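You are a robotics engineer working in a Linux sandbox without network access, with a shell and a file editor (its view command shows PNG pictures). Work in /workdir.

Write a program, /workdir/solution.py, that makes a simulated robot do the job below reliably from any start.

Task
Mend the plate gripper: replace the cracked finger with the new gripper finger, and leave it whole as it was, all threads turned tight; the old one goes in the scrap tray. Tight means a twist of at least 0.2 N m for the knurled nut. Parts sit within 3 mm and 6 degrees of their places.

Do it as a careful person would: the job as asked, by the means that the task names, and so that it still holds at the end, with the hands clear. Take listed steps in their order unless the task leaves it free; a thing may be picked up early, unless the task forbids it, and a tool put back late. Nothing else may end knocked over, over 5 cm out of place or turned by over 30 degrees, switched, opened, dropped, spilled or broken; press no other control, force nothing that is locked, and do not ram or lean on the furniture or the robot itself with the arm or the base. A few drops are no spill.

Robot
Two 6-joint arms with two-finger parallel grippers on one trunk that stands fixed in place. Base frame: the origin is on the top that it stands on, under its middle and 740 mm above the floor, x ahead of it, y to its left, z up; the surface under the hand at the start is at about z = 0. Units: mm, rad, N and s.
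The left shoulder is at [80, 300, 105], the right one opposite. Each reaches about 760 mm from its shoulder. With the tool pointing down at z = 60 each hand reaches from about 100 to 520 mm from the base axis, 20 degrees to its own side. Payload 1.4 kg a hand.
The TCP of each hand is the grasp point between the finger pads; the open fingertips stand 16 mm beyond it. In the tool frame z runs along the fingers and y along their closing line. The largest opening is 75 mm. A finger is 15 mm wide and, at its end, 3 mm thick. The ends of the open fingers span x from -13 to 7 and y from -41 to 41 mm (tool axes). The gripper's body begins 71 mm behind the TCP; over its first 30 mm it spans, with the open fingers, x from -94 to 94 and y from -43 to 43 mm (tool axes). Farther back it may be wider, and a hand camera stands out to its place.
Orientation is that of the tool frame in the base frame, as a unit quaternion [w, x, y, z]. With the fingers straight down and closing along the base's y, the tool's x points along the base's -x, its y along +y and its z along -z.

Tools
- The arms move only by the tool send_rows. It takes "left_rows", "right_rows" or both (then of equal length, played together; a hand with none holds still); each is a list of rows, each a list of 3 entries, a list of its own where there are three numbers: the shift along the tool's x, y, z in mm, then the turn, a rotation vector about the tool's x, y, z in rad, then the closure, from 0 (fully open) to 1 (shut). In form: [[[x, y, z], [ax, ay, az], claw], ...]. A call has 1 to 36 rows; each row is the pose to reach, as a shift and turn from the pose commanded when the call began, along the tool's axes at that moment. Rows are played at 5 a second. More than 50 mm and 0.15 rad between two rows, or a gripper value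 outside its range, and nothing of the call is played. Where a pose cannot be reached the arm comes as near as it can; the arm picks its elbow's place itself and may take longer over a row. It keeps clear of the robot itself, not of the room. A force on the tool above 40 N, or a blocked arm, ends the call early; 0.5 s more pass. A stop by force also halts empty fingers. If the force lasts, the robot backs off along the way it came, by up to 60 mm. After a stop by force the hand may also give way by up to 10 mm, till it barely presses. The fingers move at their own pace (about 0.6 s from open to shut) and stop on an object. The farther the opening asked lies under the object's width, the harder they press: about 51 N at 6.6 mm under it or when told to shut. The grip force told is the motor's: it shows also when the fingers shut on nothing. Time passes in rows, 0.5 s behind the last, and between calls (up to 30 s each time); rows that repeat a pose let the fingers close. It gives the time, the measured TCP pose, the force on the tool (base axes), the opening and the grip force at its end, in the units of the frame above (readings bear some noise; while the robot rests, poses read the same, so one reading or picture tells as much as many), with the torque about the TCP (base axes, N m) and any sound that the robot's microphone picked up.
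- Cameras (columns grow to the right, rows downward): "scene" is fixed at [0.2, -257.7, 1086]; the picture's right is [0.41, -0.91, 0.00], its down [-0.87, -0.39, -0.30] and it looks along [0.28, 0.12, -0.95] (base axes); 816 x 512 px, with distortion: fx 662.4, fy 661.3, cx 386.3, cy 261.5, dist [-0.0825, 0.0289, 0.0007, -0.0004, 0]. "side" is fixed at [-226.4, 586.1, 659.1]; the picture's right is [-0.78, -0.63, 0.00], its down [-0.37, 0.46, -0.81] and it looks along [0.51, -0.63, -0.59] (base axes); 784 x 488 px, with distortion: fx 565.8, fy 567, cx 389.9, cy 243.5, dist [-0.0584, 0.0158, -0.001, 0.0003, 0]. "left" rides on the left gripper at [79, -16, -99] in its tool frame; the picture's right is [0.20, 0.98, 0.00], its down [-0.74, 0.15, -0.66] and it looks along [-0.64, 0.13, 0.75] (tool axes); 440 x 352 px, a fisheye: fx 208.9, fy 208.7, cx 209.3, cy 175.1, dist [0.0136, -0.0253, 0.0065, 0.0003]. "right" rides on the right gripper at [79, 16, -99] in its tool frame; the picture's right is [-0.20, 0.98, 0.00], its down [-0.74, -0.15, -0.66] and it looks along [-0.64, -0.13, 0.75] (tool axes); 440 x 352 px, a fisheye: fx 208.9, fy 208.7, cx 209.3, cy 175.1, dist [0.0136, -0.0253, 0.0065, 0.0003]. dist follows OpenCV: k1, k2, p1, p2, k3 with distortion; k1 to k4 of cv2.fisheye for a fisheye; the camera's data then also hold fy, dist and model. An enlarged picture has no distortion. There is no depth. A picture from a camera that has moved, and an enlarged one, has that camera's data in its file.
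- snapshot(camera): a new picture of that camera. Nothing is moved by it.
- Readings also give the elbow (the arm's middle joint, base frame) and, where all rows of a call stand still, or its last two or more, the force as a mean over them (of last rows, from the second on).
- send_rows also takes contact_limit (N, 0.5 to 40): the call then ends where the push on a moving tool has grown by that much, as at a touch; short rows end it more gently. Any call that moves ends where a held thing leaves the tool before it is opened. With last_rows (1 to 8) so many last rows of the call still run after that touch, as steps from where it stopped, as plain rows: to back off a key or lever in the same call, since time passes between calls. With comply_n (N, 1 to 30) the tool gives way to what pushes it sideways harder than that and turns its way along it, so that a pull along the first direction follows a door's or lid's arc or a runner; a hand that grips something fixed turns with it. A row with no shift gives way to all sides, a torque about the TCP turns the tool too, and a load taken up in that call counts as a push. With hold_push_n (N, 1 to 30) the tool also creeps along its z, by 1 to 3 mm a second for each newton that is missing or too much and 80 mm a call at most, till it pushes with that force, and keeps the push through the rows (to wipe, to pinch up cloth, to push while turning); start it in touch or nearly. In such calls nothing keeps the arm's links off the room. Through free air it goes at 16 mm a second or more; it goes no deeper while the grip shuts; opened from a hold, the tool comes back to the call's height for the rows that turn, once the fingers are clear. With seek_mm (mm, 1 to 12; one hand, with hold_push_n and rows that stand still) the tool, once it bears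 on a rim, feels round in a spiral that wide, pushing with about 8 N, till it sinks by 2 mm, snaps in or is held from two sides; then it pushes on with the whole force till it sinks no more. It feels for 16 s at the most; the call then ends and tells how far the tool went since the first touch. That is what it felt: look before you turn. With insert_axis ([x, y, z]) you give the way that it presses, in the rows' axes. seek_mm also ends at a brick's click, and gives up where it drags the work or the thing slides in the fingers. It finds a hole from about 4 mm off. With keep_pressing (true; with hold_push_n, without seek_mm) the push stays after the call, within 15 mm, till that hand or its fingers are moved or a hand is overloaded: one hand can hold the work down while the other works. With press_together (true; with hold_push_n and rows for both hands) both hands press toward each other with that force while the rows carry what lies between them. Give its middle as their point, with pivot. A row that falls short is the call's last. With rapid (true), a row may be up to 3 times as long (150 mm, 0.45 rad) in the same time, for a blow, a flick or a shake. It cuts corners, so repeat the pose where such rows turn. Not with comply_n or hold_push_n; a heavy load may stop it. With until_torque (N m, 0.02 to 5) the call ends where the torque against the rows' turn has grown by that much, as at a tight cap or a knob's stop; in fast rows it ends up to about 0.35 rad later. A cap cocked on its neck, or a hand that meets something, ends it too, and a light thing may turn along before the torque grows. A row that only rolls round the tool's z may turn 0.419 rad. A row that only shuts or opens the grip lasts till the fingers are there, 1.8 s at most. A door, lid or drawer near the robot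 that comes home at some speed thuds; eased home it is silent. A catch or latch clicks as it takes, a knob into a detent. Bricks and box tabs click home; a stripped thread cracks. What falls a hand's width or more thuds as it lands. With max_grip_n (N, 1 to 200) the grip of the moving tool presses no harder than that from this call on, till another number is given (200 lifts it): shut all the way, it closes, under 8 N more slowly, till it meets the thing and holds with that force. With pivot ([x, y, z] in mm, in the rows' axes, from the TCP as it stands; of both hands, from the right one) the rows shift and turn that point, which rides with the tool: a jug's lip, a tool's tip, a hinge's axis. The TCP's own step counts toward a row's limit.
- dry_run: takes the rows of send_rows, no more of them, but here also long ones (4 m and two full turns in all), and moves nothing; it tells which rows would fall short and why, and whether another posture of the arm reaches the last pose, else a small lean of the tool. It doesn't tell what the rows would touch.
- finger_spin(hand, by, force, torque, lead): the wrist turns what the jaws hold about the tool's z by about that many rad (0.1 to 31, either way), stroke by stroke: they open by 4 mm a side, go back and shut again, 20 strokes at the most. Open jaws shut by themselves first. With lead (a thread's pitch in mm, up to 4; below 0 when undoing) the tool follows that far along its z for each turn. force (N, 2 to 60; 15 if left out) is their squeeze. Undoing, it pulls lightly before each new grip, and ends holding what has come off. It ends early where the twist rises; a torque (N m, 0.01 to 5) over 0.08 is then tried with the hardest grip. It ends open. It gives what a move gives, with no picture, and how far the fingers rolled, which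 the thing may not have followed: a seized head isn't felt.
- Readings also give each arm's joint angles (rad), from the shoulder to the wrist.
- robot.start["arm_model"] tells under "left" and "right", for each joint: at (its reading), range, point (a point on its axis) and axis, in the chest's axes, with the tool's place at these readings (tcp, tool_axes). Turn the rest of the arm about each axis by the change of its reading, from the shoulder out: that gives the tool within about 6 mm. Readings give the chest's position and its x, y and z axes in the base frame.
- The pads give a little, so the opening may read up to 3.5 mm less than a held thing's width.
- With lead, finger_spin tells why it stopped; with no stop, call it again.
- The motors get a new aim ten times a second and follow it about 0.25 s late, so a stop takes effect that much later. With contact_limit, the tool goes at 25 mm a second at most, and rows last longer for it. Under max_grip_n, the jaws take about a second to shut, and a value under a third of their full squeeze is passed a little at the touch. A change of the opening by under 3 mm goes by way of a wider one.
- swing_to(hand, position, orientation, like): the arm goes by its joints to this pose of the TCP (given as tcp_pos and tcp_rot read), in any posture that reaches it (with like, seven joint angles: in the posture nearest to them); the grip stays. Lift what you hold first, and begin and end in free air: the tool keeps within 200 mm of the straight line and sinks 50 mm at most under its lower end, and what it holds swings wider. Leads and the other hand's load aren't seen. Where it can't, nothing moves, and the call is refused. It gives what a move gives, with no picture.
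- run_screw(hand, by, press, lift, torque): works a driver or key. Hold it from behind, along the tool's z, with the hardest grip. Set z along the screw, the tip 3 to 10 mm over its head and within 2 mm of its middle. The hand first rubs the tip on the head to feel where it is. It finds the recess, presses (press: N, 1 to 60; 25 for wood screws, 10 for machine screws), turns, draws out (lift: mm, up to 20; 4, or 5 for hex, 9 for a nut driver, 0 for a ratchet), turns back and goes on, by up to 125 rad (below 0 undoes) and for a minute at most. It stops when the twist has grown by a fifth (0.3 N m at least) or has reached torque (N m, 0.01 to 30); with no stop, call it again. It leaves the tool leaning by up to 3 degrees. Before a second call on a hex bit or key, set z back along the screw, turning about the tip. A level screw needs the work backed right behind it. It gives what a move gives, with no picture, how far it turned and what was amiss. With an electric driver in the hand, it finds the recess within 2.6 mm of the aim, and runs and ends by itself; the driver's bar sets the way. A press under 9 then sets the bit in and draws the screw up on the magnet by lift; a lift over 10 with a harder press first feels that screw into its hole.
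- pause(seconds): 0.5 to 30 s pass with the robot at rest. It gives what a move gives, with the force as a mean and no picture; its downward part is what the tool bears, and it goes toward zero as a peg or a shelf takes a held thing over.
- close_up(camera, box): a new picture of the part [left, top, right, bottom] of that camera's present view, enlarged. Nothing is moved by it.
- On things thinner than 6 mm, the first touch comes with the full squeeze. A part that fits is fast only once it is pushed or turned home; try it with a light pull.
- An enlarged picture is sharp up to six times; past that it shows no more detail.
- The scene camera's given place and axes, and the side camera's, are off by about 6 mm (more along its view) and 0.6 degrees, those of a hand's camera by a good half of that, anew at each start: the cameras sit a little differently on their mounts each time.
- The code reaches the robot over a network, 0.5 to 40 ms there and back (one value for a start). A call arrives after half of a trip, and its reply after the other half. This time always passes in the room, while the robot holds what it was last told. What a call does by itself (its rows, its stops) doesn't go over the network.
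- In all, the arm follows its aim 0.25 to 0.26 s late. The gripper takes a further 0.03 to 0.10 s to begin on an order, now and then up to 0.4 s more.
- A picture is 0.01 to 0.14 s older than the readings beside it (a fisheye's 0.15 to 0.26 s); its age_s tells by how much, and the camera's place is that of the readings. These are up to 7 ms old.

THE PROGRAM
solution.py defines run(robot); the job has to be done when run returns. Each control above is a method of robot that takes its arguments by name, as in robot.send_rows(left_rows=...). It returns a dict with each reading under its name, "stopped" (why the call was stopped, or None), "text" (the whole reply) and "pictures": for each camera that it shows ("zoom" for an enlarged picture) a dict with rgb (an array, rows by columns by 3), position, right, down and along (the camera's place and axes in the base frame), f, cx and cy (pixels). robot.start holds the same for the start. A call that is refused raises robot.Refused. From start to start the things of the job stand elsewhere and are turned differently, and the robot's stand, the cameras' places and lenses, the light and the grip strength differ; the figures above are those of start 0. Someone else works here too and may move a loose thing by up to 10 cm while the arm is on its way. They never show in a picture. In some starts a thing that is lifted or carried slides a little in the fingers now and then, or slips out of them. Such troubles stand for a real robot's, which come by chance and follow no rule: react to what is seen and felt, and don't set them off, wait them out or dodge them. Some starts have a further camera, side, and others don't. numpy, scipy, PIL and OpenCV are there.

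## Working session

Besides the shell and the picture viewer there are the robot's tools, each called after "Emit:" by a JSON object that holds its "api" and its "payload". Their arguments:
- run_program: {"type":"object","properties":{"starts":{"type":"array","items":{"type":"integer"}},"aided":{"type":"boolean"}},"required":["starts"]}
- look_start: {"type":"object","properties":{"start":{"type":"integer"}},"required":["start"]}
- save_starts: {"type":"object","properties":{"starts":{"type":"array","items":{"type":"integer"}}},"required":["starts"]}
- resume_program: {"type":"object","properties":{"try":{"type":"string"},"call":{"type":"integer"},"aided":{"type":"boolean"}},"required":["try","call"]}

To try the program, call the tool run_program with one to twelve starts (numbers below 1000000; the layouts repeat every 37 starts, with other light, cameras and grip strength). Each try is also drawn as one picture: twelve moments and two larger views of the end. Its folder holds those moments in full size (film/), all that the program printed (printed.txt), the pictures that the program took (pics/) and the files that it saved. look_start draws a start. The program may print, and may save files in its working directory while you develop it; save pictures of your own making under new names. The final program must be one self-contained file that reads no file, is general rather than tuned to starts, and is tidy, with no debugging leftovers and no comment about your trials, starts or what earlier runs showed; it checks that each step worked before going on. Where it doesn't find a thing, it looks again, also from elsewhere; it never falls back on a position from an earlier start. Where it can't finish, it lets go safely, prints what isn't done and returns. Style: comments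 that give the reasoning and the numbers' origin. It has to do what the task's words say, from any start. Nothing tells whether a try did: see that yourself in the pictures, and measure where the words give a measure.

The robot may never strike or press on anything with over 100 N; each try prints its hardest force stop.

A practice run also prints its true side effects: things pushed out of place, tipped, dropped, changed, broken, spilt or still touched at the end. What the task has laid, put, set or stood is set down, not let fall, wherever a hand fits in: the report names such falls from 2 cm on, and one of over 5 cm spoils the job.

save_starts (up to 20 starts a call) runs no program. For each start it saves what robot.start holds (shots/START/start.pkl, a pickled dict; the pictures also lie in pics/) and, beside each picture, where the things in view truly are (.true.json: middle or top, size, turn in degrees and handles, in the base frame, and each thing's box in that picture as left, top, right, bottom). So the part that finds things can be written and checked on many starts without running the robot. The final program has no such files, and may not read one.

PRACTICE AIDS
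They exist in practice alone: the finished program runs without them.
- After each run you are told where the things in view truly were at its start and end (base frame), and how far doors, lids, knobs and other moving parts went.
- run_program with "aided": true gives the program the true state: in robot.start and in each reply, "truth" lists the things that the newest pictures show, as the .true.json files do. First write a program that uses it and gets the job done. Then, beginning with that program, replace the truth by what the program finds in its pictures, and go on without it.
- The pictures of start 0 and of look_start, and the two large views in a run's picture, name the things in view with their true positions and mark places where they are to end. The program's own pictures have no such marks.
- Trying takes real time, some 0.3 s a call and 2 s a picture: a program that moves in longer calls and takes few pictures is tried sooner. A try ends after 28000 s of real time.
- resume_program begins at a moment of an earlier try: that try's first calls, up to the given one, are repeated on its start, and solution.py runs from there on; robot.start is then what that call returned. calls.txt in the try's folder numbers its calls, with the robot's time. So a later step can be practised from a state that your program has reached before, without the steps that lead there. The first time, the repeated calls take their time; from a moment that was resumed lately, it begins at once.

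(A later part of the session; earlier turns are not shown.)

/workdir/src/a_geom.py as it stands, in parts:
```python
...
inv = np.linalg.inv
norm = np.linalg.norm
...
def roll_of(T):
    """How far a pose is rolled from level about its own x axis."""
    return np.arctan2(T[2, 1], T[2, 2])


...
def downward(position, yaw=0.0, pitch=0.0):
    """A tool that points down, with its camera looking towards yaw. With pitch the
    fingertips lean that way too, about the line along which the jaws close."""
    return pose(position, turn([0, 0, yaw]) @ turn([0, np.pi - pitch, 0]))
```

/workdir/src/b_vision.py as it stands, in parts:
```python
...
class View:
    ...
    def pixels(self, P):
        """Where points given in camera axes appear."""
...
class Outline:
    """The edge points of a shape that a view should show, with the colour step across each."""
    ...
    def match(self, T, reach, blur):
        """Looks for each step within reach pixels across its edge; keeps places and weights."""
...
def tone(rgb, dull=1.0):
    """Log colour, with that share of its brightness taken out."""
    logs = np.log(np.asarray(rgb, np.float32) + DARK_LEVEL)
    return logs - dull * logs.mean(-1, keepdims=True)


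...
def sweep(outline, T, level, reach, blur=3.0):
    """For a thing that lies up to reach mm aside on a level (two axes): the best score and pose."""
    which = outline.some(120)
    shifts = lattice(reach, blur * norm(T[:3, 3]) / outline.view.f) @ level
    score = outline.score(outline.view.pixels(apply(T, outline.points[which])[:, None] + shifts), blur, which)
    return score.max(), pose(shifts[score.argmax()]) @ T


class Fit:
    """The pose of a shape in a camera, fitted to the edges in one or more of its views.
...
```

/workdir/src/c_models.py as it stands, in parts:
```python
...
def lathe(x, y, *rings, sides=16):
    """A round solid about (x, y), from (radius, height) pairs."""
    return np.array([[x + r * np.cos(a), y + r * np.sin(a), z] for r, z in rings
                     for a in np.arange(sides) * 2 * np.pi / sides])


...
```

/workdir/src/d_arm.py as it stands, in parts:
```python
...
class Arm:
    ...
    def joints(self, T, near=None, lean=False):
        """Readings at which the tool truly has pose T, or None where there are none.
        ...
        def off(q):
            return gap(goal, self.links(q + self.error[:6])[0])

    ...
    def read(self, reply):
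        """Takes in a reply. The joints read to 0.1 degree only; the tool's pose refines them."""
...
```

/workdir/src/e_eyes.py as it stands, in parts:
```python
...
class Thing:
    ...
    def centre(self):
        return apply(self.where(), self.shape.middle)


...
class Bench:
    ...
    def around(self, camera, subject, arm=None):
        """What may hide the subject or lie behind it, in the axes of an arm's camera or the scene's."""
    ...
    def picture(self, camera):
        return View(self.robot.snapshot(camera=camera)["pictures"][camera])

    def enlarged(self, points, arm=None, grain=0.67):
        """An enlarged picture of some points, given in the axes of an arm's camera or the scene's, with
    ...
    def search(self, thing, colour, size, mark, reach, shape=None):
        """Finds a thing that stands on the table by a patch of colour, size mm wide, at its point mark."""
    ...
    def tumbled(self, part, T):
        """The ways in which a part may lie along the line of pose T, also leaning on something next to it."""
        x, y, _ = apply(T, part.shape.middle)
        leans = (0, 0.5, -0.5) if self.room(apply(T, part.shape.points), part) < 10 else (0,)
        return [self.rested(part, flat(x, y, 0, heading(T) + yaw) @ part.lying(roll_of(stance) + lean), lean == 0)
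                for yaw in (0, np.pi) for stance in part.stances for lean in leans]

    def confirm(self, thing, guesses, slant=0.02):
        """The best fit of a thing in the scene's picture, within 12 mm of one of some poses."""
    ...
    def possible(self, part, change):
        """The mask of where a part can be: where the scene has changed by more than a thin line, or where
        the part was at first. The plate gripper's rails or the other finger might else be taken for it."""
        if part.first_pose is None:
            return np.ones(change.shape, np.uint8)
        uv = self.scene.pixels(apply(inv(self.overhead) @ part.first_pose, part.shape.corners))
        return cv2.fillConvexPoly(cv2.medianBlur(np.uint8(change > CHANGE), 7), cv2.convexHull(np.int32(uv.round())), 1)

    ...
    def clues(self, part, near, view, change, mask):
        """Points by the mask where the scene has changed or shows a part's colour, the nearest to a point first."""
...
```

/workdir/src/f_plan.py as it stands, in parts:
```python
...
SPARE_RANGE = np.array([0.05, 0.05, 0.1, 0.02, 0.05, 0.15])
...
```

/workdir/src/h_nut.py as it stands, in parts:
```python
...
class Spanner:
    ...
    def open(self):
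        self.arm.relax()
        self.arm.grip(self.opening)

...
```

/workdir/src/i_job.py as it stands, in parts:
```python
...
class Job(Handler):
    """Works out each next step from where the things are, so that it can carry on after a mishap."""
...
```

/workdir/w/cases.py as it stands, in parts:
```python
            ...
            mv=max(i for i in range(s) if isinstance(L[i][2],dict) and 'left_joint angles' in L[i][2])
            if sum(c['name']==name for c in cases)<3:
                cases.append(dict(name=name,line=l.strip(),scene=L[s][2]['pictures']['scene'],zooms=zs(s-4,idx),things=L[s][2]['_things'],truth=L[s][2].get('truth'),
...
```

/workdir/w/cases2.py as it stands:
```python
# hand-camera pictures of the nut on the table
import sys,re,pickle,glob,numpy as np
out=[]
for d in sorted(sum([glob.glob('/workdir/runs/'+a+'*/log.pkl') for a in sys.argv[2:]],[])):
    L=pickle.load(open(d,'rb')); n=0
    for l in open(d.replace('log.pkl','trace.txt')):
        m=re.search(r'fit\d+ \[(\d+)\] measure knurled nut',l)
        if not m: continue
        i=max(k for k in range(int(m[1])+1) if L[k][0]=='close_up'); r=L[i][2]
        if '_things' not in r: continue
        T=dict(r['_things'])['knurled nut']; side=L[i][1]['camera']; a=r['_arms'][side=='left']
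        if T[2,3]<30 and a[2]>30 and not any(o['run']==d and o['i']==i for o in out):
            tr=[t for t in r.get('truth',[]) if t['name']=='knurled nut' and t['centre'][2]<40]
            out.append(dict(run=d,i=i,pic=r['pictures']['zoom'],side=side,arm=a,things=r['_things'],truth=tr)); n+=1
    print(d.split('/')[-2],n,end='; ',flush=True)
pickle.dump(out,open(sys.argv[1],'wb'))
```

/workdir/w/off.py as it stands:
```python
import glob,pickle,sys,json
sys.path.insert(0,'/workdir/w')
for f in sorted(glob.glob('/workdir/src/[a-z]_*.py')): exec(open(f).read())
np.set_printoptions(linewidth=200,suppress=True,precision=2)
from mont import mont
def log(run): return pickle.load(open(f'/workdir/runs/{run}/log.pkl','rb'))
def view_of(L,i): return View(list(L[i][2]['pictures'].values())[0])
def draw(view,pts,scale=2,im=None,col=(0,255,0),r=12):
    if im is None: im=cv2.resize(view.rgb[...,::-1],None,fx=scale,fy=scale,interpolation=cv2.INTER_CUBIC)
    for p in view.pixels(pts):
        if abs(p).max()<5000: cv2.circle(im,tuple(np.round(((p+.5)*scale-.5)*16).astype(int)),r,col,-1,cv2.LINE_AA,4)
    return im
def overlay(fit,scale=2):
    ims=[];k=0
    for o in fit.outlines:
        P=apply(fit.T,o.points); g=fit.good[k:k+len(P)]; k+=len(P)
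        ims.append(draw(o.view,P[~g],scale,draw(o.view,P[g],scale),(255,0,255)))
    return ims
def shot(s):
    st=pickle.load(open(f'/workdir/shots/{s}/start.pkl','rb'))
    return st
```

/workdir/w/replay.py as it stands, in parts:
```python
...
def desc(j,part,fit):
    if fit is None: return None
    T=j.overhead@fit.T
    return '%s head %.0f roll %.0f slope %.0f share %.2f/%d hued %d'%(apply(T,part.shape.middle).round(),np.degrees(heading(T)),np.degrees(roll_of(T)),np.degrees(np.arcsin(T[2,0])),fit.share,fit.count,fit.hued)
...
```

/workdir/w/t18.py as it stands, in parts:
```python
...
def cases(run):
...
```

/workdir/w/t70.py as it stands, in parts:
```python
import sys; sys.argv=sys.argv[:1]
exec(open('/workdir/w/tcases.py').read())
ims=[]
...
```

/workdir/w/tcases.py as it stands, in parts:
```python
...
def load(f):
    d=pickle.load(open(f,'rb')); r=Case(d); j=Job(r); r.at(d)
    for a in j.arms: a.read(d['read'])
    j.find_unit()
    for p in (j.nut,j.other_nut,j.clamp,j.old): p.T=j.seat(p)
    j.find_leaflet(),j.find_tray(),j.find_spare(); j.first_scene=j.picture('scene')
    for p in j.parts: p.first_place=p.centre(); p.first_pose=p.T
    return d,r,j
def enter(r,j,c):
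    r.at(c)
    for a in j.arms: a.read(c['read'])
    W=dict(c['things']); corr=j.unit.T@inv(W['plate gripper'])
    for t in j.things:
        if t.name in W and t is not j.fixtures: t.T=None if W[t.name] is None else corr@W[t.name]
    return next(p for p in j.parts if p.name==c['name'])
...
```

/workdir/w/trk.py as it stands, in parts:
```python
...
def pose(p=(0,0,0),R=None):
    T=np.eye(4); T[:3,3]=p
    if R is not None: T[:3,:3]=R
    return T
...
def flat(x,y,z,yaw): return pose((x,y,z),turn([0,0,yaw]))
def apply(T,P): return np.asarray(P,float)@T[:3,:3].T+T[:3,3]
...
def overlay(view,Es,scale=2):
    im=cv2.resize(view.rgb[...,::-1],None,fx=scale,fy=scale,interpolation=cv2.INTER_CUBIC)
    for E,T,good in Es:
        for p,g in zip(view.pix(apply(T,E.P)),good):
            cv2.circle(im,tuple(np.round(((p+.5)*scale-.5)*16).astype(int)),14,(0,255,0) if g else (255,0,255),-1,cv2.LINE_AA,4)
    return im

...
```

```bash
cd /workdir && cat > w/nuts.py <<'E'
import sys,re,glob
for d in sorted(glob.glob('/workdir/runs/'+sys.argv[1]+'*')):
    print('==',d.split('/')[-1],end=''); on=False
    for l in open(d+'/trace.txt'):
        l=re.sub(r'\s+',' ',l.replace('array','').replace('.0,',',').replace('.0]',']').replace('.,',',').replace('.]',']').replace('knurled nut','')).replace('[ ','[')
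        if l.startswith('DROP'): print('\n  D',end=' '); on=True
        if not on: continue
        if 'find_part' in l: print('{'+re.sub(r'[(),]|True|find_part| finger|:','',l).replace('  ',' ').strip()+'}',end=' ')
        elif l.startswith(' measure'):
            m=re.search(r"\((\w+), '(\w*)', (\d+), (.*)",l); print('m%s%s%s/%s'%('' if m[1]=='True' else 'X','h'*bool(m[2]),m[3],re.findall(r'\d+|None',m[4])[-1]),end=' ')
        elif l.startswith('!!') and ' send ' not in l: print('!'+re.sub(r" t [\d.]+|!! |'|in |Trouble|Lost|\[\]",'',l).strip()[:40],end=' ')
        elif re.match('> (tip_over|turn_over|shift|pick|lay)',l): print(l.split()[1][:4].upper(),end=' ')
        elif re.match('Stopped|DEV',l) or 'force on' in l: print('|',l[:70],end='')
    print()
E
python3 w/nuts.py 059
```

```text
== 059_start1030
  D {[321 -121 9] [11 -180 -0] [326 -136 11] -26 167} TIP_ PICK m0/167 !pick reach_for {[321 -121 9] [-87 -157 0] [326 -136 11] -26 167} TIP_ PICK m0/167 mh1/169 LAY mh68/117 mX90/180 mX90/180 m90/180 TIP_ PICK mX90/180 mX90/180 mX90/180 ![] pick expect {[399 -189 9] [35 -176 0] [408 -203 9] -60 180} {new  [217 -134 22] [-1 0 42] [225 -148 23] -48 0} TIP_ PICK m1/180 m1/180 m1/180 mh0/180 LAY mh68/112 mX90/180 m90/180 ![no way was found to carry the ] plan pl {[406 -165 9] [-164 -74 0] [415 -179 9] -110 180} TIP_ PICK m0/180 m0/180 mh1/179 LAY mh68/112 mX90/180 mX90/180 mX90/180 ![] lay expect {[401 -183 9] [180 -4 -0] [410 -197 9] -115 180} TIP_ PICK m1/180 mh1/179 LAY mh68/113 mX90/110 mX90/90 mX90/90 ![] lay expect {[296 -121 13] [83 -45 -56] [304 -135 13] -64 90} TIP_ PICK m90/90 m90/90 mXh89/95 LAY mXh36/46 mX0/90 mX0/90 mX0/90 ![] lay expect {[304 -181 13] [75 -64 -74] [313 -195 14] -89 90} TIP_ PICK m90/90 m90/90 mXh90/90 LAY mh36/36 mX0/90 mX0/90 m10/90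 PICK mX10/90 mX10/90 mX10/90 ![] pick expect {[229 -87 12] [0 0 132] [313 -202 14] 33 90} {new  [206 -122 23] [0 -0 56] [214 -136 23] -34 0} ![no hand gets at the ] plan plan {[237 -76 37] [-0 -0 56] [313 -202 14] 33 90} SHIF m3/90 m3/90 ![] shift shift {False False [313 -202 14] 33 90} {False False [313 -202 14] 33 90} {[226 -112 37] [0 -0 -125] [313 -202 14] 33 90} {new  [215 -129 45] [-4 -27 49] [213 -153 23] -37 0} PICK m0/90 ![] pick grasp {[224 -118 66] [5 -16 0] [313 -202 14] 33 90} {new  [201 -148 61] [-1 -36 46] [213 -153 23] -37 0} 
== 059_start1039
  D {[439 262 9] [-0 0 77] [446 264 9] 93 0} PICK mX0/0 mX0/0 ![] pick expect {[494 180 9] [-0 -0 -78] [501 181 9] 91 0} PICK m0/0 mh1/0 mh0/1 
  D {[434 215 9] [0 -0 -51] [440 216 9] 73 180} PICK m0/180 !pick reach_for {[434 215 9] [0 -0 -180] [440 216 9] 73 180} PICK m0/180 !pick reach_for TIP_ SHIF m0/180 ![] shift shift {[454 222 9] [-0 0 154] [461 223 9] 75 180} PICK m0/180 !pick reach_for {[455 222 9] [-0 -0 52] [461 223 9] 75 180} PICK m0/180 !pick reach_for {[455 222 9] [-0 -0 52] [461 223 9] 75 180} SHIF m0/180 !shift reach_for {[455 222 9] [-0 -0 52] [461 223 9] 75 180} PICK m0/180 !pick reach_for {[455 222 9] [0 -0 -128] [461 223 9] 75 180} PICK m1/180 !pick reach_for {[454 222 9] [0 -0 -104] [461 223 9] 75 180} SHIF m0/180 !shift reach_for {[455 222 9] [-0 -0 52] [461 223 9] 75 180} PICK m0/180 !pick reach_for {[455 222 9] [-0 -0 52] [461 223 9] 75 180} PICK m0/180 !pick reach_for {[455 222 9] [0 -0 -128] [461 223 9] 75 180} SHIF m0/180 !shift reach_for {[454 222 9] [0 -0 -104] [461 223 9] 75 180} PICK m0/180 !pick reach_for {[455 222 9] [-0 -0 129] [461 223 9] 75 180} PICK m0/180 !pick reach_for TIP_ SHIF m0/180 ![] shift shift {[476 229 9] [-0 -0 52] [483 231 9] 74 180} PICK m0/180 !pick reach_for TIP_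 PICK m1/180 mh1/180 LAY mh68/113 mX90/90 mX90/90 mX90/90 ![] lay expect {False False [366 -277 14] 84 90} {[358 -278 13] [67 69 59] [366 -277 14] 84 90} TIP_ PICK m90/90 m90/90 m88/90 mh90/90 LAY mh36/37 mX0/90 mX0/90 mX0/90 ![] lay expect {False False [388 -275 14] 86 90} {False False [388 -275 14] 86 90} {False False [388 -275 14] 86 90} ![the was not found] review look_for {False False [388 -275 14] 86 90} {False False [388 -275 14] 86 90} {False False [388 -275 14] 86 90} ![the was not found] review look_for {False False [388 -275 14] 86 90} {False False [388 -275 14] 86 90} {False False [388 -275 14] 86 90} ![the was not found] review look_for {False False [388 -275 14] 86 90} {False False [388 -275 14] 86 90} {False False [388 -275 14] 86 90} ![the was not found] review look_for | Stopped: the was not found 
== 059_start1043
  D {[298 -130 9] [-0 -0 -125] [314 -126 9] -89 180} {new  [240 -158 23] [12 -6 -28] [256 -156 23] -118 0} PICK m0/180 !pick reach_for {[298 -130 9] [0 1 154] [314 -126 9] -89 180} PICK m0/180 !pick reach_for {[298 -129 9] [-33 177 0] [314 -126 9] -89 180} TIP_ SHIF m1/180 ![] shift shift {[321 -119 9] [-0 -0 25] [338 -114 9] -89 180} PICK m1/180 !pick reach_for {[321 -119 9] [0 -0 -154] [338 -114 9] -89 180} PICK m1/180 !pick reach_for {[321 -119 9] [-0 0 103] [338 -114 9] -89 180} SHIF m0/180 !shift reach_for {[321 -119 9] [-0 0 -53] [338 -114 9] -89 180} PICK m0/180 !pick reach_for {[321 -119 9] [-0 -0 1] [338 -114 9] -89 180} PICK m1/180 !pick reach_for {[321 -119 9] [0 -0 -154] [338 -114 9] -89 180} SHIF m0/180 !shift reach_for {[321 -119 9] [0 -1 -179] [338 -114 9] -89 180} PICK m0/180 !pick reach_for {[321 -118 9] [139 -114 -0] [338 -114 9] -89 180} TIP_ PICK m0/180 mh0/180 LAY mh68/113 mX90/156 mX90/156 mX90/156 ![] lay expect {[302 -348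 9] [-175 -42 0] [318 -340 13] -1 156} TIP_ PICK mX0/180 mX0/180 mX0/180 ![] pick expect {[217 -348 9] [-178 24 -0] [234 -346 9] -6 180} TIP_ PICK m1/180 mh1/180 LAY mh68/112 mX90/90 mX90/90 mX90/90 ![] lay expect {False False [-15 -454 14] -173 90} {False False [-15 -454 14] -173 90} {False False [-15 -454 14] -173 90} ![the was not found] review look_for {False False [-15 -454 14] -173 90} {False False [-15 -454 14] -173 90} {False False [-15 -454 14] -173 90} ![the was not found] review look_for {False False [-15 -454 14] -173 90} {False False [-15 -454 14] -173 90} {False False [-15 -454 14] -173 90} ![the was not found] review look_for {False False [-15 -454 14] -173 90} {False False [-15 -454 14] -173 90} {False False [-15 -454 14] -173 90} ![the was not found] review look_for | Stopped: the was not found 
== 059_start1047
  D {[256 -95 9] [-0 -0 -128] [254 -96 9] 82 0} PICK m0/0 m1/0 mh1/1 mh0/1 
  D {[341 -50 9] [-0 0 -104] [339 -50 9] -31 7} PICK m0/7 m0/7 ![] pick grasp {[341 -50 9] [0 0 76] [339 -50 9] -31 7} PICK m0/7 ![] pick grasp {[341 -50 9] [0 0 78] [339 -50 9] -31 7} SHIF m0/7 ![] shift shift {[341 -53 9] [0 -0 -24] [339 -54 9] -30 0} PICK m0/0 ![] pick grasp {[341 -53 9] [0 -0 -101] [339 -54 9] -30 0} PICK m0/0 mh1/1 mh0/1 
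  D {[328 -63 9] [-6 -180 -0] [326 -64 9] 63 180} TIP_ PICK m0/180 mh0/180 LAY mh68/112 mX90/90 mX90/90 mX90/90 ![] lay expect {False False [203 -84 14] 170 90} {[206 -83 13] [2 119 118] [203 -84 14] 170 90} TIP_ PICK m90/90 !pick reach_for {[206 -83 13] [3 119 118] [203 -84 14] 170 90} TIP_ PICK m90/90 mh90/90 LAY mh37/37 m0/0 PICK m0/0 m0/0 mh1/0 mh1/1 
  D {[226 -156 9] [8 -180 -0] [224 -158 9] 104 180} TIP_ PICK m0/180 mh1/179 LAY mh67/112 mX90/180 m90/180 TIP_ PICK m90/180 m90/180 ![] pick grasp {[263 -140 9] [-1 -180 -0] [261 -141 9] 112 180} TIP_ PICK mX0/180 mX0/180 mX0/180 ![] pick expect {[205 -197 9] [34 -177 -1] [203 -198 9] 117 180} TIP_ SHIF m0/180 ![] shift shift {[227 -196 9] [-110 -142 0] [225 -198 9] 118 179} TIP_ PICK m0/179 mh0/180 LAY mh67/113 mX90/110 mX90/0 mX90/0 ![] lay expect {False False [268 108 65] -90 0} {False False [268 108 65] -90 0} {[172 -93 36] [0 -1 98] [268 108 65] -90 0} PICK mX1/0 mX1/0 m1/0 mX1/0 m1/0 mX1/0 m1/0 ![] pick grasp {False False [268 108 65] -90 0} {False False [268 108 65] -90 0} {[172 -93 36] [-1 -2 179] [268 108 65] -90 0} {new  [114 -88 37] [11 -19 2] [113 -94 23] -94 0} 
== 059_start1050
  D {[385 -232 9] [-162 -78 0] [392 -239 9] -120 180} TIP_ ![no hand gets at the ] plan plan TIP_ ![no hand gets at the ] plan plan TIP_ SHIF m0/180 ![] shift shift {[364 -240 9] [162 -78 -0] [370 -246 9] -119 180} TIP_ PICK m1/180 mh0/179 LAY mh68/112 mX90/180 mX90/180 mX90/180 ![] lay expect {[347 -314 9] [-143 -109 0] [353 -321 9] -38 180} TIP_ PICK m1/180 m1/180 mh1/180 LAY mh68/112 mX90/109 mX90/90 mX90/90 ![] lay expect {[261 -171 34] [-1 -0 179] [404 -263 13] 180 90} PICK m0/90 m0/90 ![] pick grasp {[260 -172 34] [0 -0 -1] [404 -263 13] 180 90} {new  [202 -192 35] [15 -3 20] [214 -198 23] -71 0} PICK mX0/90 mX0/90 mX0/90 ![]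 pick expect {[252 -171 54] [10 0 -0] [404 -263 13] 180 90} SHIF mX10/90 mX10/90 m7/90 !shift reach_for PICK m7/90 ![] pick grasp {[252 -171 54] [0 15 -179] [404 -263 13] 180 90} PICK mX10/90 m10/90 mX10/90 m10/90 ![] pick grasp {[252 -171 54] [0 15 -179] [404 -263 13] 180 90} SHIF mX9/90 m10/90 ![] shift shift {[252 -171 54] [10 -0 0] [404 -263 13] 180 90} PICK m10/90 !pick reach_for {[252 -171 54] [9 -0 0] [404 -263 13] 180 90} PICK m11/90 !pick reach_for {[252 -171 54] [0 15 -179] [404 -263 13] 180 90} SHIF mX9/90 m9/90 mX9/90 m9/90 ![] shift shift {[252 -171 54] [0 15 -179] [404 -263 13] 180 90} PICK mX9/90 m9/90 m10/0 mX10/0 mX10/0 m4/90 !pick reach_for PICK m6/90 m6/90 ![] pick grasp {[252 -171 54] [-0 -15 179] [404 -263 13] 180 90} SHIF mX9/90 m9/90 mX9/90 m9/90 ![] shift shift {[252 -171 54] [0 15 -179] [404 -263 13] 180 90} PICK mX10/90 m10/90 mX10/90 m10/90 ![] pick grasp {[252 -171 54] [9 -0 0] [404 -263 13] 180 90} 
== 059_start1053
  D {[332 -247 9] [-161 -80 0] [348 -240 9] -44 180} TIP_ PICK m0/180 m0/180 mh0/180 LAY mh68/113 mX90/180 mX90/180 m76/180 PICK m74/180 mX74/180 mX74/180 mX74/180 ![] pick expect {[371 -329 9] [82 -160 -0] [387 -322 9] -55 180} {new  [225 -237 25] [11 4 39] [242 -230 23] -51 0} TIP_ PICK m1/180 mh0/180 LAY {[398 -288 9] [-116 -137 1] [414 -280 9] -135 180} TIP_ PICK mX0/180 mX0/180 ![] pick expect {[332 -296 9] [-7 -180 0] [348 -289 9] -134 180} TIP_ PICK m0/180 mh1/180 LAY mh69/111 mX90/112 mX90/0 mX90/0 ![] lay expect {[345 -283 9] [-0 0 -77] [361 -276 9] 157 0} PICK m0/0 m0/0 mh1/0 mh1/1 
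  D {[373 -320 9] [-76 -163 1] [389 -313 9] -57 180} TIP_ PICK m0/180 m1/180 mh0/180 LAY mh68/112 mX90/180 mX90/180 mX90/180 ![] lay expect {[395 -301 9] [163 -75 -0] [411 -294 9] -52 180} TIP_ PICK m0/180 m0/180 mh0/180 LAY mh68/113 mX90/180 mX90/180 mX90/180 ![] lay expect {[399 -307 9] [-74 -164 1] [415 -300 9] 79 180} TIP_ PICK m1/180 mh1/180 LAY mh68/112 mX90/180 m90/180 TIP_ PICK m90/180 mX90/180 mX90/180 m89/180 mh89/180 LAY mXh37/126 m0/180 TIP_ PICK m0/180 m0/180 mh1/180 LAY mh68/112 mX90/180 m85/180 TIP_ PICK mX85/180 m78/180 !pick reach_for {[391 -271 9] [112 -141 -0] [407 -264 9] 79 180} TIP_ PICK m1/180 m1/180 mh1/180 LAY mh68/113 mX90/180 mX90/180 mX90/180 ![] lay expect {[391 -291 9] [-107 -145 1] [407 -284 9] -95 180} TIP_ PICK m0/180 mh1/179 LAY mh68/113 mX90/110 mX90/0 mX90/0 ![] lay expect {[251 -194 41] [5 5 -1] [318 8 65] -90 0} PICK m7/0 mX7/0 mX7/0 m7/0 ![] pick grasp {[251 -194 41] [8 1 77] [318 8 65] -90 0} 
```

```bash
cd /workdir && sed -n 108,150p src/c_models.py; python3 w/cases.py 059 | tail -6 & python3 w/cases2.py w/nut_059.pkl 059; wait
cat > w/t72.py <<'E'
exec(open('/workdir/w/off.py').read())
class R: Refused=RuntimeError; start=shot(0)
j=Job(R); a=j.arms[0]
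for lean in np.arange(-1.2,1.21,0.15):
    T=downward((0,0,0),0,lean); pts=apply(T,a.body); jw=apply(T,a.jaw)
    s=''
    for r in range(200,541,40):
        n=0
        for yaw in np.arange(-2,2.01,0.5):
            q=a.joints(flat(*a.base,0.4)@downward((r,0,18),yaw,lean)); n+=q is not None and (np.minimum(q-a.low,a.high-q)>SPARE_RANGE).all()
        s+=str(n)
    print('%.2f body %.0f jaw %.0f'%(lean,pts[:,2].min(),jw[:,2].min()),s,T[:3,2].round(2))
E
python3 w/t72.py
```

```text
        corner = np.array([[95, 49], [89, 55]]) - inset * np.array([[1, 0.4], [0.4, 1]])
        return prism(np.vstack([corner, corner[::-1] * [-1, 1], -corner, corner[::-1] * [1, -1]]), z, z)[:8]

    rings = np.array([ring(0, 30), ring(3, 30), ring(3, 0), ring(6, 0)])
    walls = [(rings[:, [k - 1, k]].reshape(-1, 3), RED) for k in range(8)]
    return [(prism(rings[3, :, :2], 0, TRAY_FLOOR), RED)] + walls


def leaflet_solids():
    """An A3 board that leans back on a stand; x points away from the reader."""
    board = [[x, y, z] for x, z in ((-94, 2), (-91, 0), (50, 267), (53, 265)) for y in (-210, 210)]
    stand = [[x, y, z] for x, z in ((-88, 0), (96, 0), (30, 215)) for y in (-150, 150)]
    return [(np.array(board, float), (PAPER, PAPER)), (np.array(stand, float), (TABLE, TABLE))]


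def robot_solids():
    """The robot's post, the plates that its arms stand on, and the room round their bases that the
    arms themselves keep out of; in the base frame."""
    return [(lathe(0, 0, (42, 0), (42, 30)), PLATE), (lathe(0, 0, (25, 30), (25, 300)), GRIPPER)] + [
        solid for y in (-300, 300) for solid in ((box(25, 97, y - 100, y + 100, 0, 12), PLATE),
                                                 (lathe(60, y, (68, 0), (68, 220)), GRIPPER))]


def jaw_solids(opening):
    """The robot's own two jaws, in tool axes."""
    kink = [[7.85, -0.3, -13.4], [7.85, 6.85, -13.4], [-16.9, 0, -1], [-16.9, 4.85, -1]]
    tip = [[7.55, 0, 13.8], [7.55, 2.2, 13.8], [-3.5, 0, 14.25], [-3.5, 1.6, 14.25]]
    root = [[7.45, 1.75, -55], [7.45, 24.45, -55], [14.85, 1.75, -67], [14.85, 19.6, -67]]
    back = [[-65.5, y, z] for y in (3.1, 17.6) for z in (-57, -67)]
    return [((np.array(corners) + [0, opening / 2, 0]) * [1, side, 1], GRIPPER)
            for side in (1, -1) for corners in (tip + kink, kink + root + back)]


PALM = [(box(-75, 20, -50, 50, -100, -69), GRIPPER)]


def body_solids(eye):
    """The gripper's body as the task gives it, and its camera, at eye, on a stalk."""
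    camera = np.vstack([box(-17, 17, -17, 17, -17, 17) + eye, [[0, 0, -190]]])
    return [(box(-94, 22, -50, 50, -190, -71), GRIPPER), (camera, GRIPPER)]

059_start1030 38; 059_start1039 29; 059_start1043 21; 059_start1047 37; 059_start1050 12; 059_start1053 51; /workdir/runs/059_start1030 6
/workdir/runs/059_start1039 3
/workdir/runs/059_start1043 4
/workdir/runs/059_start1047 4
/workdir/runs/059_start1050 4
/workdir/runs/059_start1053 4
-1.20 body -62 jaw -40 444222222 [-0.93  0.   -0.36]
-1.05 body -46 jaw -28 444442222 [-0.87  0.   -0.5 ]
-0.90 body -29 jaw -16 664444222 [-0.78  0.   -0.62]
-0.75 body -12 jaw -13 966444422 [-0.68  0.   -0.73]
-0.60 body 6 jaw -14 996644422 [-0.56  0.   -0.83]
-0.45 body 23 jaw -14 999864422 [-0.43  0.   -0.9 ]
-0.30 body 40 jaw -15 999996442 [-0.3   0.   -0.96]
-0.15 body 56 jaw -15 999999640 [-0.15  0.   -0.99]
-0.00 body 71 jaw -14 999977720 [-0.  0. -1.]
0.15 body 67 jaw -15 777777770 [ 0.15  0.   -0.99]
0.30 body 50 jaw -15 777777773 [ 0.3   0.   -0.96]
0.45 body 32 jaw -16 777777775 [ 0.43  0.   -0.9 ]
0.60 body 13 jaw -16 777777775 [ 0.56  0.   -0.83]
0.75 body -6 jaw -15 557777775 [ 0.68  0.   -0.73]
0.90 body -25 jaw -14 445557775 [ 0.78  0.   -0.62]
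1.05 body -43 jaw -13 224555555 [ 0.87  0.   -0.5 ]
1.20 body -61 jaw -12 022455555 [ 0.93  0.   -0.36]
```

```bash
cd /workdir && python3 - <<'E'
s=open('w/cases.py').read()
s=s.replace("if sum(c['name']==name for c in cases)<3:","key=l[l.rfind('(['):]\n            if sum(c['line'].endswith(key.strip()) for c in cases)<1+('False' in l):")
open('w/cases.py','w').write(s)
E
python3 w/cases.py 059; (python3 w/tcases.py '059_start10[35]0' nut > w/o1.txt;  python3 w/tcases.py '059_start1047' nut > w/o3.txt) & python3 w/tcases.py '059_start10[345][39]' nut > w/o2.txt; wait; cat w/o1.txt w/o2.txt w/o3.txt | sed 's/059_start//; s/knu //; s/\.0//g; s/was .*True \(\[[^]]*\]\) \[[^]]*\]/\1/' 
```

```text
/workdir/runs/059_start1030 11
/workdir/runs/059_start1039 8
/workdir/runs/059_start1043 7
/workdir/runs/059_start1047 12
/workdir/runs/059_start1050 5
/workdir/runs/059_start1053 12
1030 ([315, -121, 13], 74, -152) ['0.62/68'] 13s | [ 321 -1219] [326 -136 11] -26 167
1030 ([399, -189, 9], -157, -180) ['0.77/95'] 1s | [ 399 -1899] [408 -203 9] -60 180
1030 ([406, -165, 9], -179, -180) ['0.85/94'] 1s | [ 406 -1659] [415 -179 9] -110 180
1030 ([401, -183, 9], 178, -180) ['0.81/96'] 1s | [ 401 -1839] [410 -197 9] -115 180
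1030 ([296, -121, 13], -64, 90) ['0.79/84'] 2s | [ 296 -12113] [304 -135 13] -64 90
1030 ([304, -181, 13], -88, 90) ['0.83/76'] 1s | [ 304 -18113] [313 -195 14] -89 90
1030 ([229, -87, 12], 28, 0) ['0.58/44'] 16s | [229 -8712] [313 -202 14] 33 90
1030 ([239, -94, 37], 53, 0) ['0.59/50'] 16s | was  False False [313 -202 14] 33 90
1050 ([386, -232, 9], -53, 180) ['0.79/93'] 2s | [ 385 -2329] [392 -239 9] -120 180
1050 ([365, -240, 9], 129, -180) ['0.79/93'] 1s | [ 364 -2409] [370 -246 9] -119 180
1050 ([348, -315, 9], 151, 180) ['0.78/91'] 1s | [ 347 -3149] [353 -321 9] -38 180
1050 ([261, -171, 34], -1, 0) ['0.63/45'] 13s | [ 261 -17134] [404 -263 13] 180 90
1039 ([439, 263, 9], -102, 0) ['0.83/63'] 1s | [439 2629] [446 264 9] 93 0
1039 ([494, 180, 9], 102, 0) ['0.78/56'] 3s | [494 1809] [501 181 9] 91 0
1039 ([434, 215, 9], -78, 0) ['0.80/59'] 2s | [434 2159] [440 216 9] 73 180
1039 ([455, 222, 9], 129, 0) ['0.80/59'] 1s | [454 2229] [461 223 9] 75 180
1039 ([476, 229, 9], -128, 0) ['0.76/58'] 1s | [476 2299] [483 231 9] 74 180
1039 False [] 14s | was  False False [366 -277 14] 84 90
1039 False [] 12s | was  False False [388 -275 14] 86 90
1039 False [] 11s | was  False False [388 -275 14] 86 90
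1043 ([298, -129, 9], 158, 180) ['0.52/54'] 14s | [ 298 -1309] [314 -126 9] -89 180
1043 ([321, -119, 9], -157, 0) ['0.69/47'] 13s | [ 321 -1199] [338 -114 9] -89 180
1043 ([302, -348, 9], 27, -180) ['0.67/74'] 9s | [ 302 -3489] [318 -340 13] -1 156
1043 ([217, -348, 9], -151, 180) ['0.67/74'] 9s | [ 217 -3489] [234 -346 9] -6 180
1043 False [] 8s | was  False False [-15 -454 14] -173 90
1043 False [] 8s | was  False False [-15 -454 14] -173 90
1053 ([332, -247, 9], 53, -180) ['0.78/92'] 2s | [ 332 -2479] [348 -240 9] -44 180
1053 ([371, -329, 9], -48, 180) ['0.77/90'] 1s | [ 371 -3299] [387 -322 9] -55 180
1053 ([398, -288, 9], 100, -180) ['0.75/93'] 2s | [ 398 -2889] [414 -280 9] -135 180
1053 ([332, -296, 9], -5, 180) ['0.78/93'] 2s | [ 332 -2969] [348 -289 9] -134 180
1053 ([346, -283, 9], 102, 0) ['0.71/62'] 18s | [ 345 -2839] [361 -276 9] 157 0
1053 ([374, -320, 9], -50, 180) ['0.82/96'] 2s | [ 373 -3209] [389 -313 9] -57 180
1053 ([396, -301, 9], 131, -180) ['0.81/96'] 1s | [ 395 -3019] [411 -294 9] -52 180
1053 ([399, -307, 9], 132, -180) ['0.81/95'] 1s | [ 399 -3079] [415 -300 9] 79 180
1053 ([391, -271, 9], -125, 180) ['0.77/96'] 1s | [ 391 -2719] [407 -264 9] 79 180
1053 ([391, -291, 9], -178, 180) ['0.80/94'] 1s | [ 391 -2919] [407 -284 9] -95 180
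1053 ([251, -193, 41], 0, 5) ['0.56/40'] 15s | [ 251 -19441] [318 8 65] -90 0
1047 ([256, -95, 9], -128, 0) ['0.74/63'] 1s | [256 -959] [254 -96 9] 82 0
1047 ([341, -50, 9], -104, 0) ['0.87/69'] 3s | [341 -509] [339 -50 9] -31 7
1047 ([341, -53, 9], -177, 0) ['0.78/66'] 1s | [341 -539] [339 -54 9] -30 0
1047 ([328, -63, 9], 176, 180) ['0.77/95'] 2s | [328 -639] [326 -64 9] 63 180
1047 ([206, -83, 13], 170, 90) ['0.78/59'] 3s | was  False False [203 -84 14] 170 90
1047 ([226, -156, 9], 157, 180) ['0.73/90'] 12s | [ 226 -1569] [224 -158 9] 104 180
1047 ([263, -140, 9], 151, -180) ['0.78/92'] 1s | [ 263 -1409] [261 -141 9] 112 180
1047 ([205, -197, 9], -54, -180) ['0.74/87'] 2s | [ 205 -1979] [203 -198 9] 117 180
1047 ([227, -196, 9], 126, 180) ['0.73/90'] 1s | [ 227 -1969] [225 -198 9] 118 179
1047 False [] 14s | was  False False [268 108 65] -90 0
1047 False [] 14s | was  False False [268 108 65] -90 0
```

```bash
cd /workdir && cat > w/t73.py <<'E'
import sys; sys.argv=sys.argv[:1]
exec(open('/workdir/w/tcases.py').read())
ims=[]
for n,k in (('1030',6),('1050',3),('1039',6),('1043',4)):
    d,r,j=load(f'/workdir/w/cases/059_start{n}.pkl'); c=[c for c in d['cases'] if 'nut' in c['name']][k]; p=enter(r,j,c)
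    view=j.picture('scene'); change = norm(tone(view.rgb, 0) - tone(j.first_scene.rgb, 0), axis=-1); mask=j.possible(p,change)
    im=view.rgb[...,::-1].copy(); cv2.drawContours(im,cv2.findContours(mask,cv2.RETR_LIST,cv2.CHAIN_APPROX_NONE)[0],-1,(0,0,255),1)
    for i,q in enumerate(j.clues(p,p.centre(),view,change,mask)):
        cv2.putText(im,str(i),tuple(view.pixels(apply(inv(j.overhead),q)).astype(int)),0,0.4,(0,255,0),1)
    ims.append(im)
cv2.imwrite('w/a.png',np.vstack([np.hstack(ims[:2]),np.hstack(ims[2:])]))
E
python3 w/t73.py
```

```text
(no output)
```

View /workdir/w/a.png

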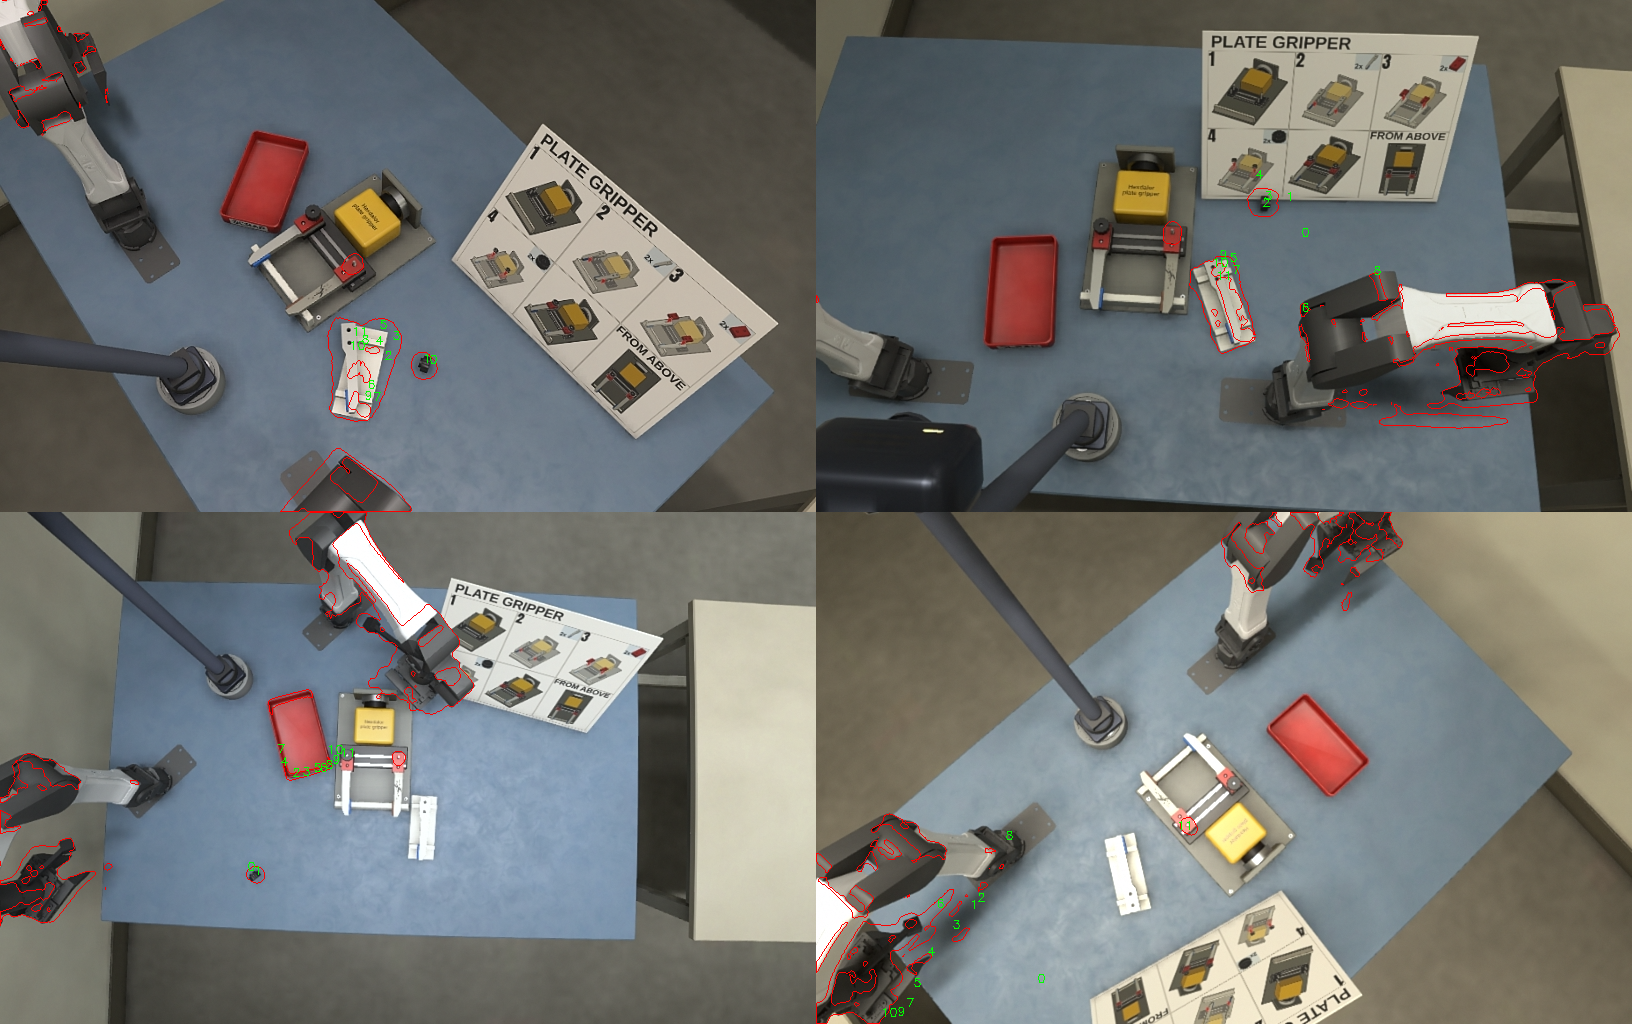

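```bash
cd /workdir && cat > w/t74.py <<'E'
import sys; sys.argv=sys.argv[:1]
exec(open('/workdir/w/tcases.py').read())
ims=[]
for n,k,pt in (('059_start1030',6,(304,-188,0)),('059_start1050',3,(398,-257,0)),('059_start1039',6,(380,-276,0)),('059_start1039',5,(358,-278,0)),('058_start1024',0,(485,-309,0))):
    d,r,j=load(f'/workdir/w/cases/{n}.pkl'); c=[c for c in d['cases'] if 'nut' in c['name']][k]; nut=enter(r,j,c)
    back=inv(j.overhead); point=np.array(pt,float)
    view=j.enlarged(apply(back, point + lathe(0, 0, (25, 0))))
    others=j.around(j.overhead,nut); up=j.overhead[2,:3]; rows=[]
    for si,st in enumerate(nut.stances):
      for k in range(14):
        T=back@flat(*point,2*np.pi*k/14)@st; o=Outline(view,nut.plain,T,others,up)
        if len(o.points)<6: continue
        s,T2=sweep(o,T,(back@pose(point))[:3,:2].T,16)
        f=Fit([view],nut.plain,T2,T2,[20, 20, 2, 0.01, 0.01, 0.2],back@pose(point),others,up)
        rows.append((si,k,len(o.points),s,f))
    best=sorted([r for r in rows if r[0]==1],key=lambda r:-r[4].worth)[:3]+sorted([r for r in rows if r[0]!=1],key=lambda r:-r[4].worth)[:1]
    print(n,[(r[0],r[1],'%.2f'%r[3],'%.2f/%d'%(r[4].share,r[4].count),bool(r[4].hued)) for r in best],'sweeps',sorted(['%.2f'%r[3] for r in rows if r[0]==1])[-4:])
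    im=overlay(best[0][4],4)[0]; u,v=(view.pixels(apply(best[0][4].T,nut.shape.middle))*4).astype(int); ims.append(im[v-160:v+160,u-160:u+160])
    T=j.overhead@best[0][4].T
    print('   tumbled',[(round(np.degrees(roll_of(G))),apply(G,nut.shape.middle)[2].round()) for G in j.tumbled(nut,T)][:9],desc(j,nut,j.confirm(nut,j.tumbled(nut,T))))
cv2.imwrite('w/a.png',np.hstack(ims))
E
python3 w/t74.py | sed 's/np.float64//g'
```

```text
059_start1030 [(1, 1, '0.25', '0.73/36', True), (1, 12, '0.21', '0.31/34', True), (1, 11, '0.19', '0.32/29', True), (2, 4, '0.20', '0.38/47', True)] sweeps ['0.21', '0.23', '0.24', '0.25']
   tumbled [(0, (9.0)), (90, (13.0)), (180, (9.0)), (0, (9.0)), (90, (13.0)), (180, (9.0))] None
059_start1050 [(1, 0, '0.18', '0.58/32', True), (1, 4, '0.19', '0.43/50', True), (1, 7, '0.18', '0.47/32', True), (2, 3, '0.24', '0.38/44', True)] sweeps ['0.21', '0.21', '0.21', '0.22']
   tumbled [(0, (9.0)), (29, (11.0)), (-29, (11.0)), (90, (13.0)), (119, (15.0)), (61, (13.0)), (180, (9.0)), (-151, (13.0)), (151, (13.0))] None
059_start1039 [(1, 3, '0.22', '0.64/30', True), (1, 10, '0.20', '0.42/16', True), (1, 0, '0.18', '0.31/37', True), (2, 4, '0.21', '0.37/44', True)] sweeps ['0.22', '0.23', '0.26', '0.30']
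   tumbled [(0, (9.0)), (90, (13.0)), (180, (9.0)), (0, (9.0)), (90, (13.0)), (180, (9.0))] None
059_start1039 [(1, 3, '0.24', '0.64/30', True), (1, 4, '0.27', '0.45/29', True), (1, 0, '0.18', '0.37/42', True), (2, 4, '0.21', '0.32/35', True)] sweeps ['0.24', '0.24', '0.24', '0.27']
   tumbled [(0, (9.0)), (90, (13.0)), (180, (9.0)), (0, (9.0)), (90, (13.0)), (180, (9.0))] None
058_start1024 [(1, 7, '0.22', '0.72/49', True), (1, 10, '0.19', '0.44/43', True), (1, 6, '0.22', '0.47/21', True), (2, 3, '0.23', '0.42/49', True)] sweeps ['0.22', '0.22', '0.22', '0.23']
   tumbled [(0, (9.0)), (29, (11.0)), (-29, (11.0)), (90, (13.0)), (119, (15.0)), (61, (13.0)), (180, (9.0)), (-151, (13.0)), (151, (13.0))] None
```

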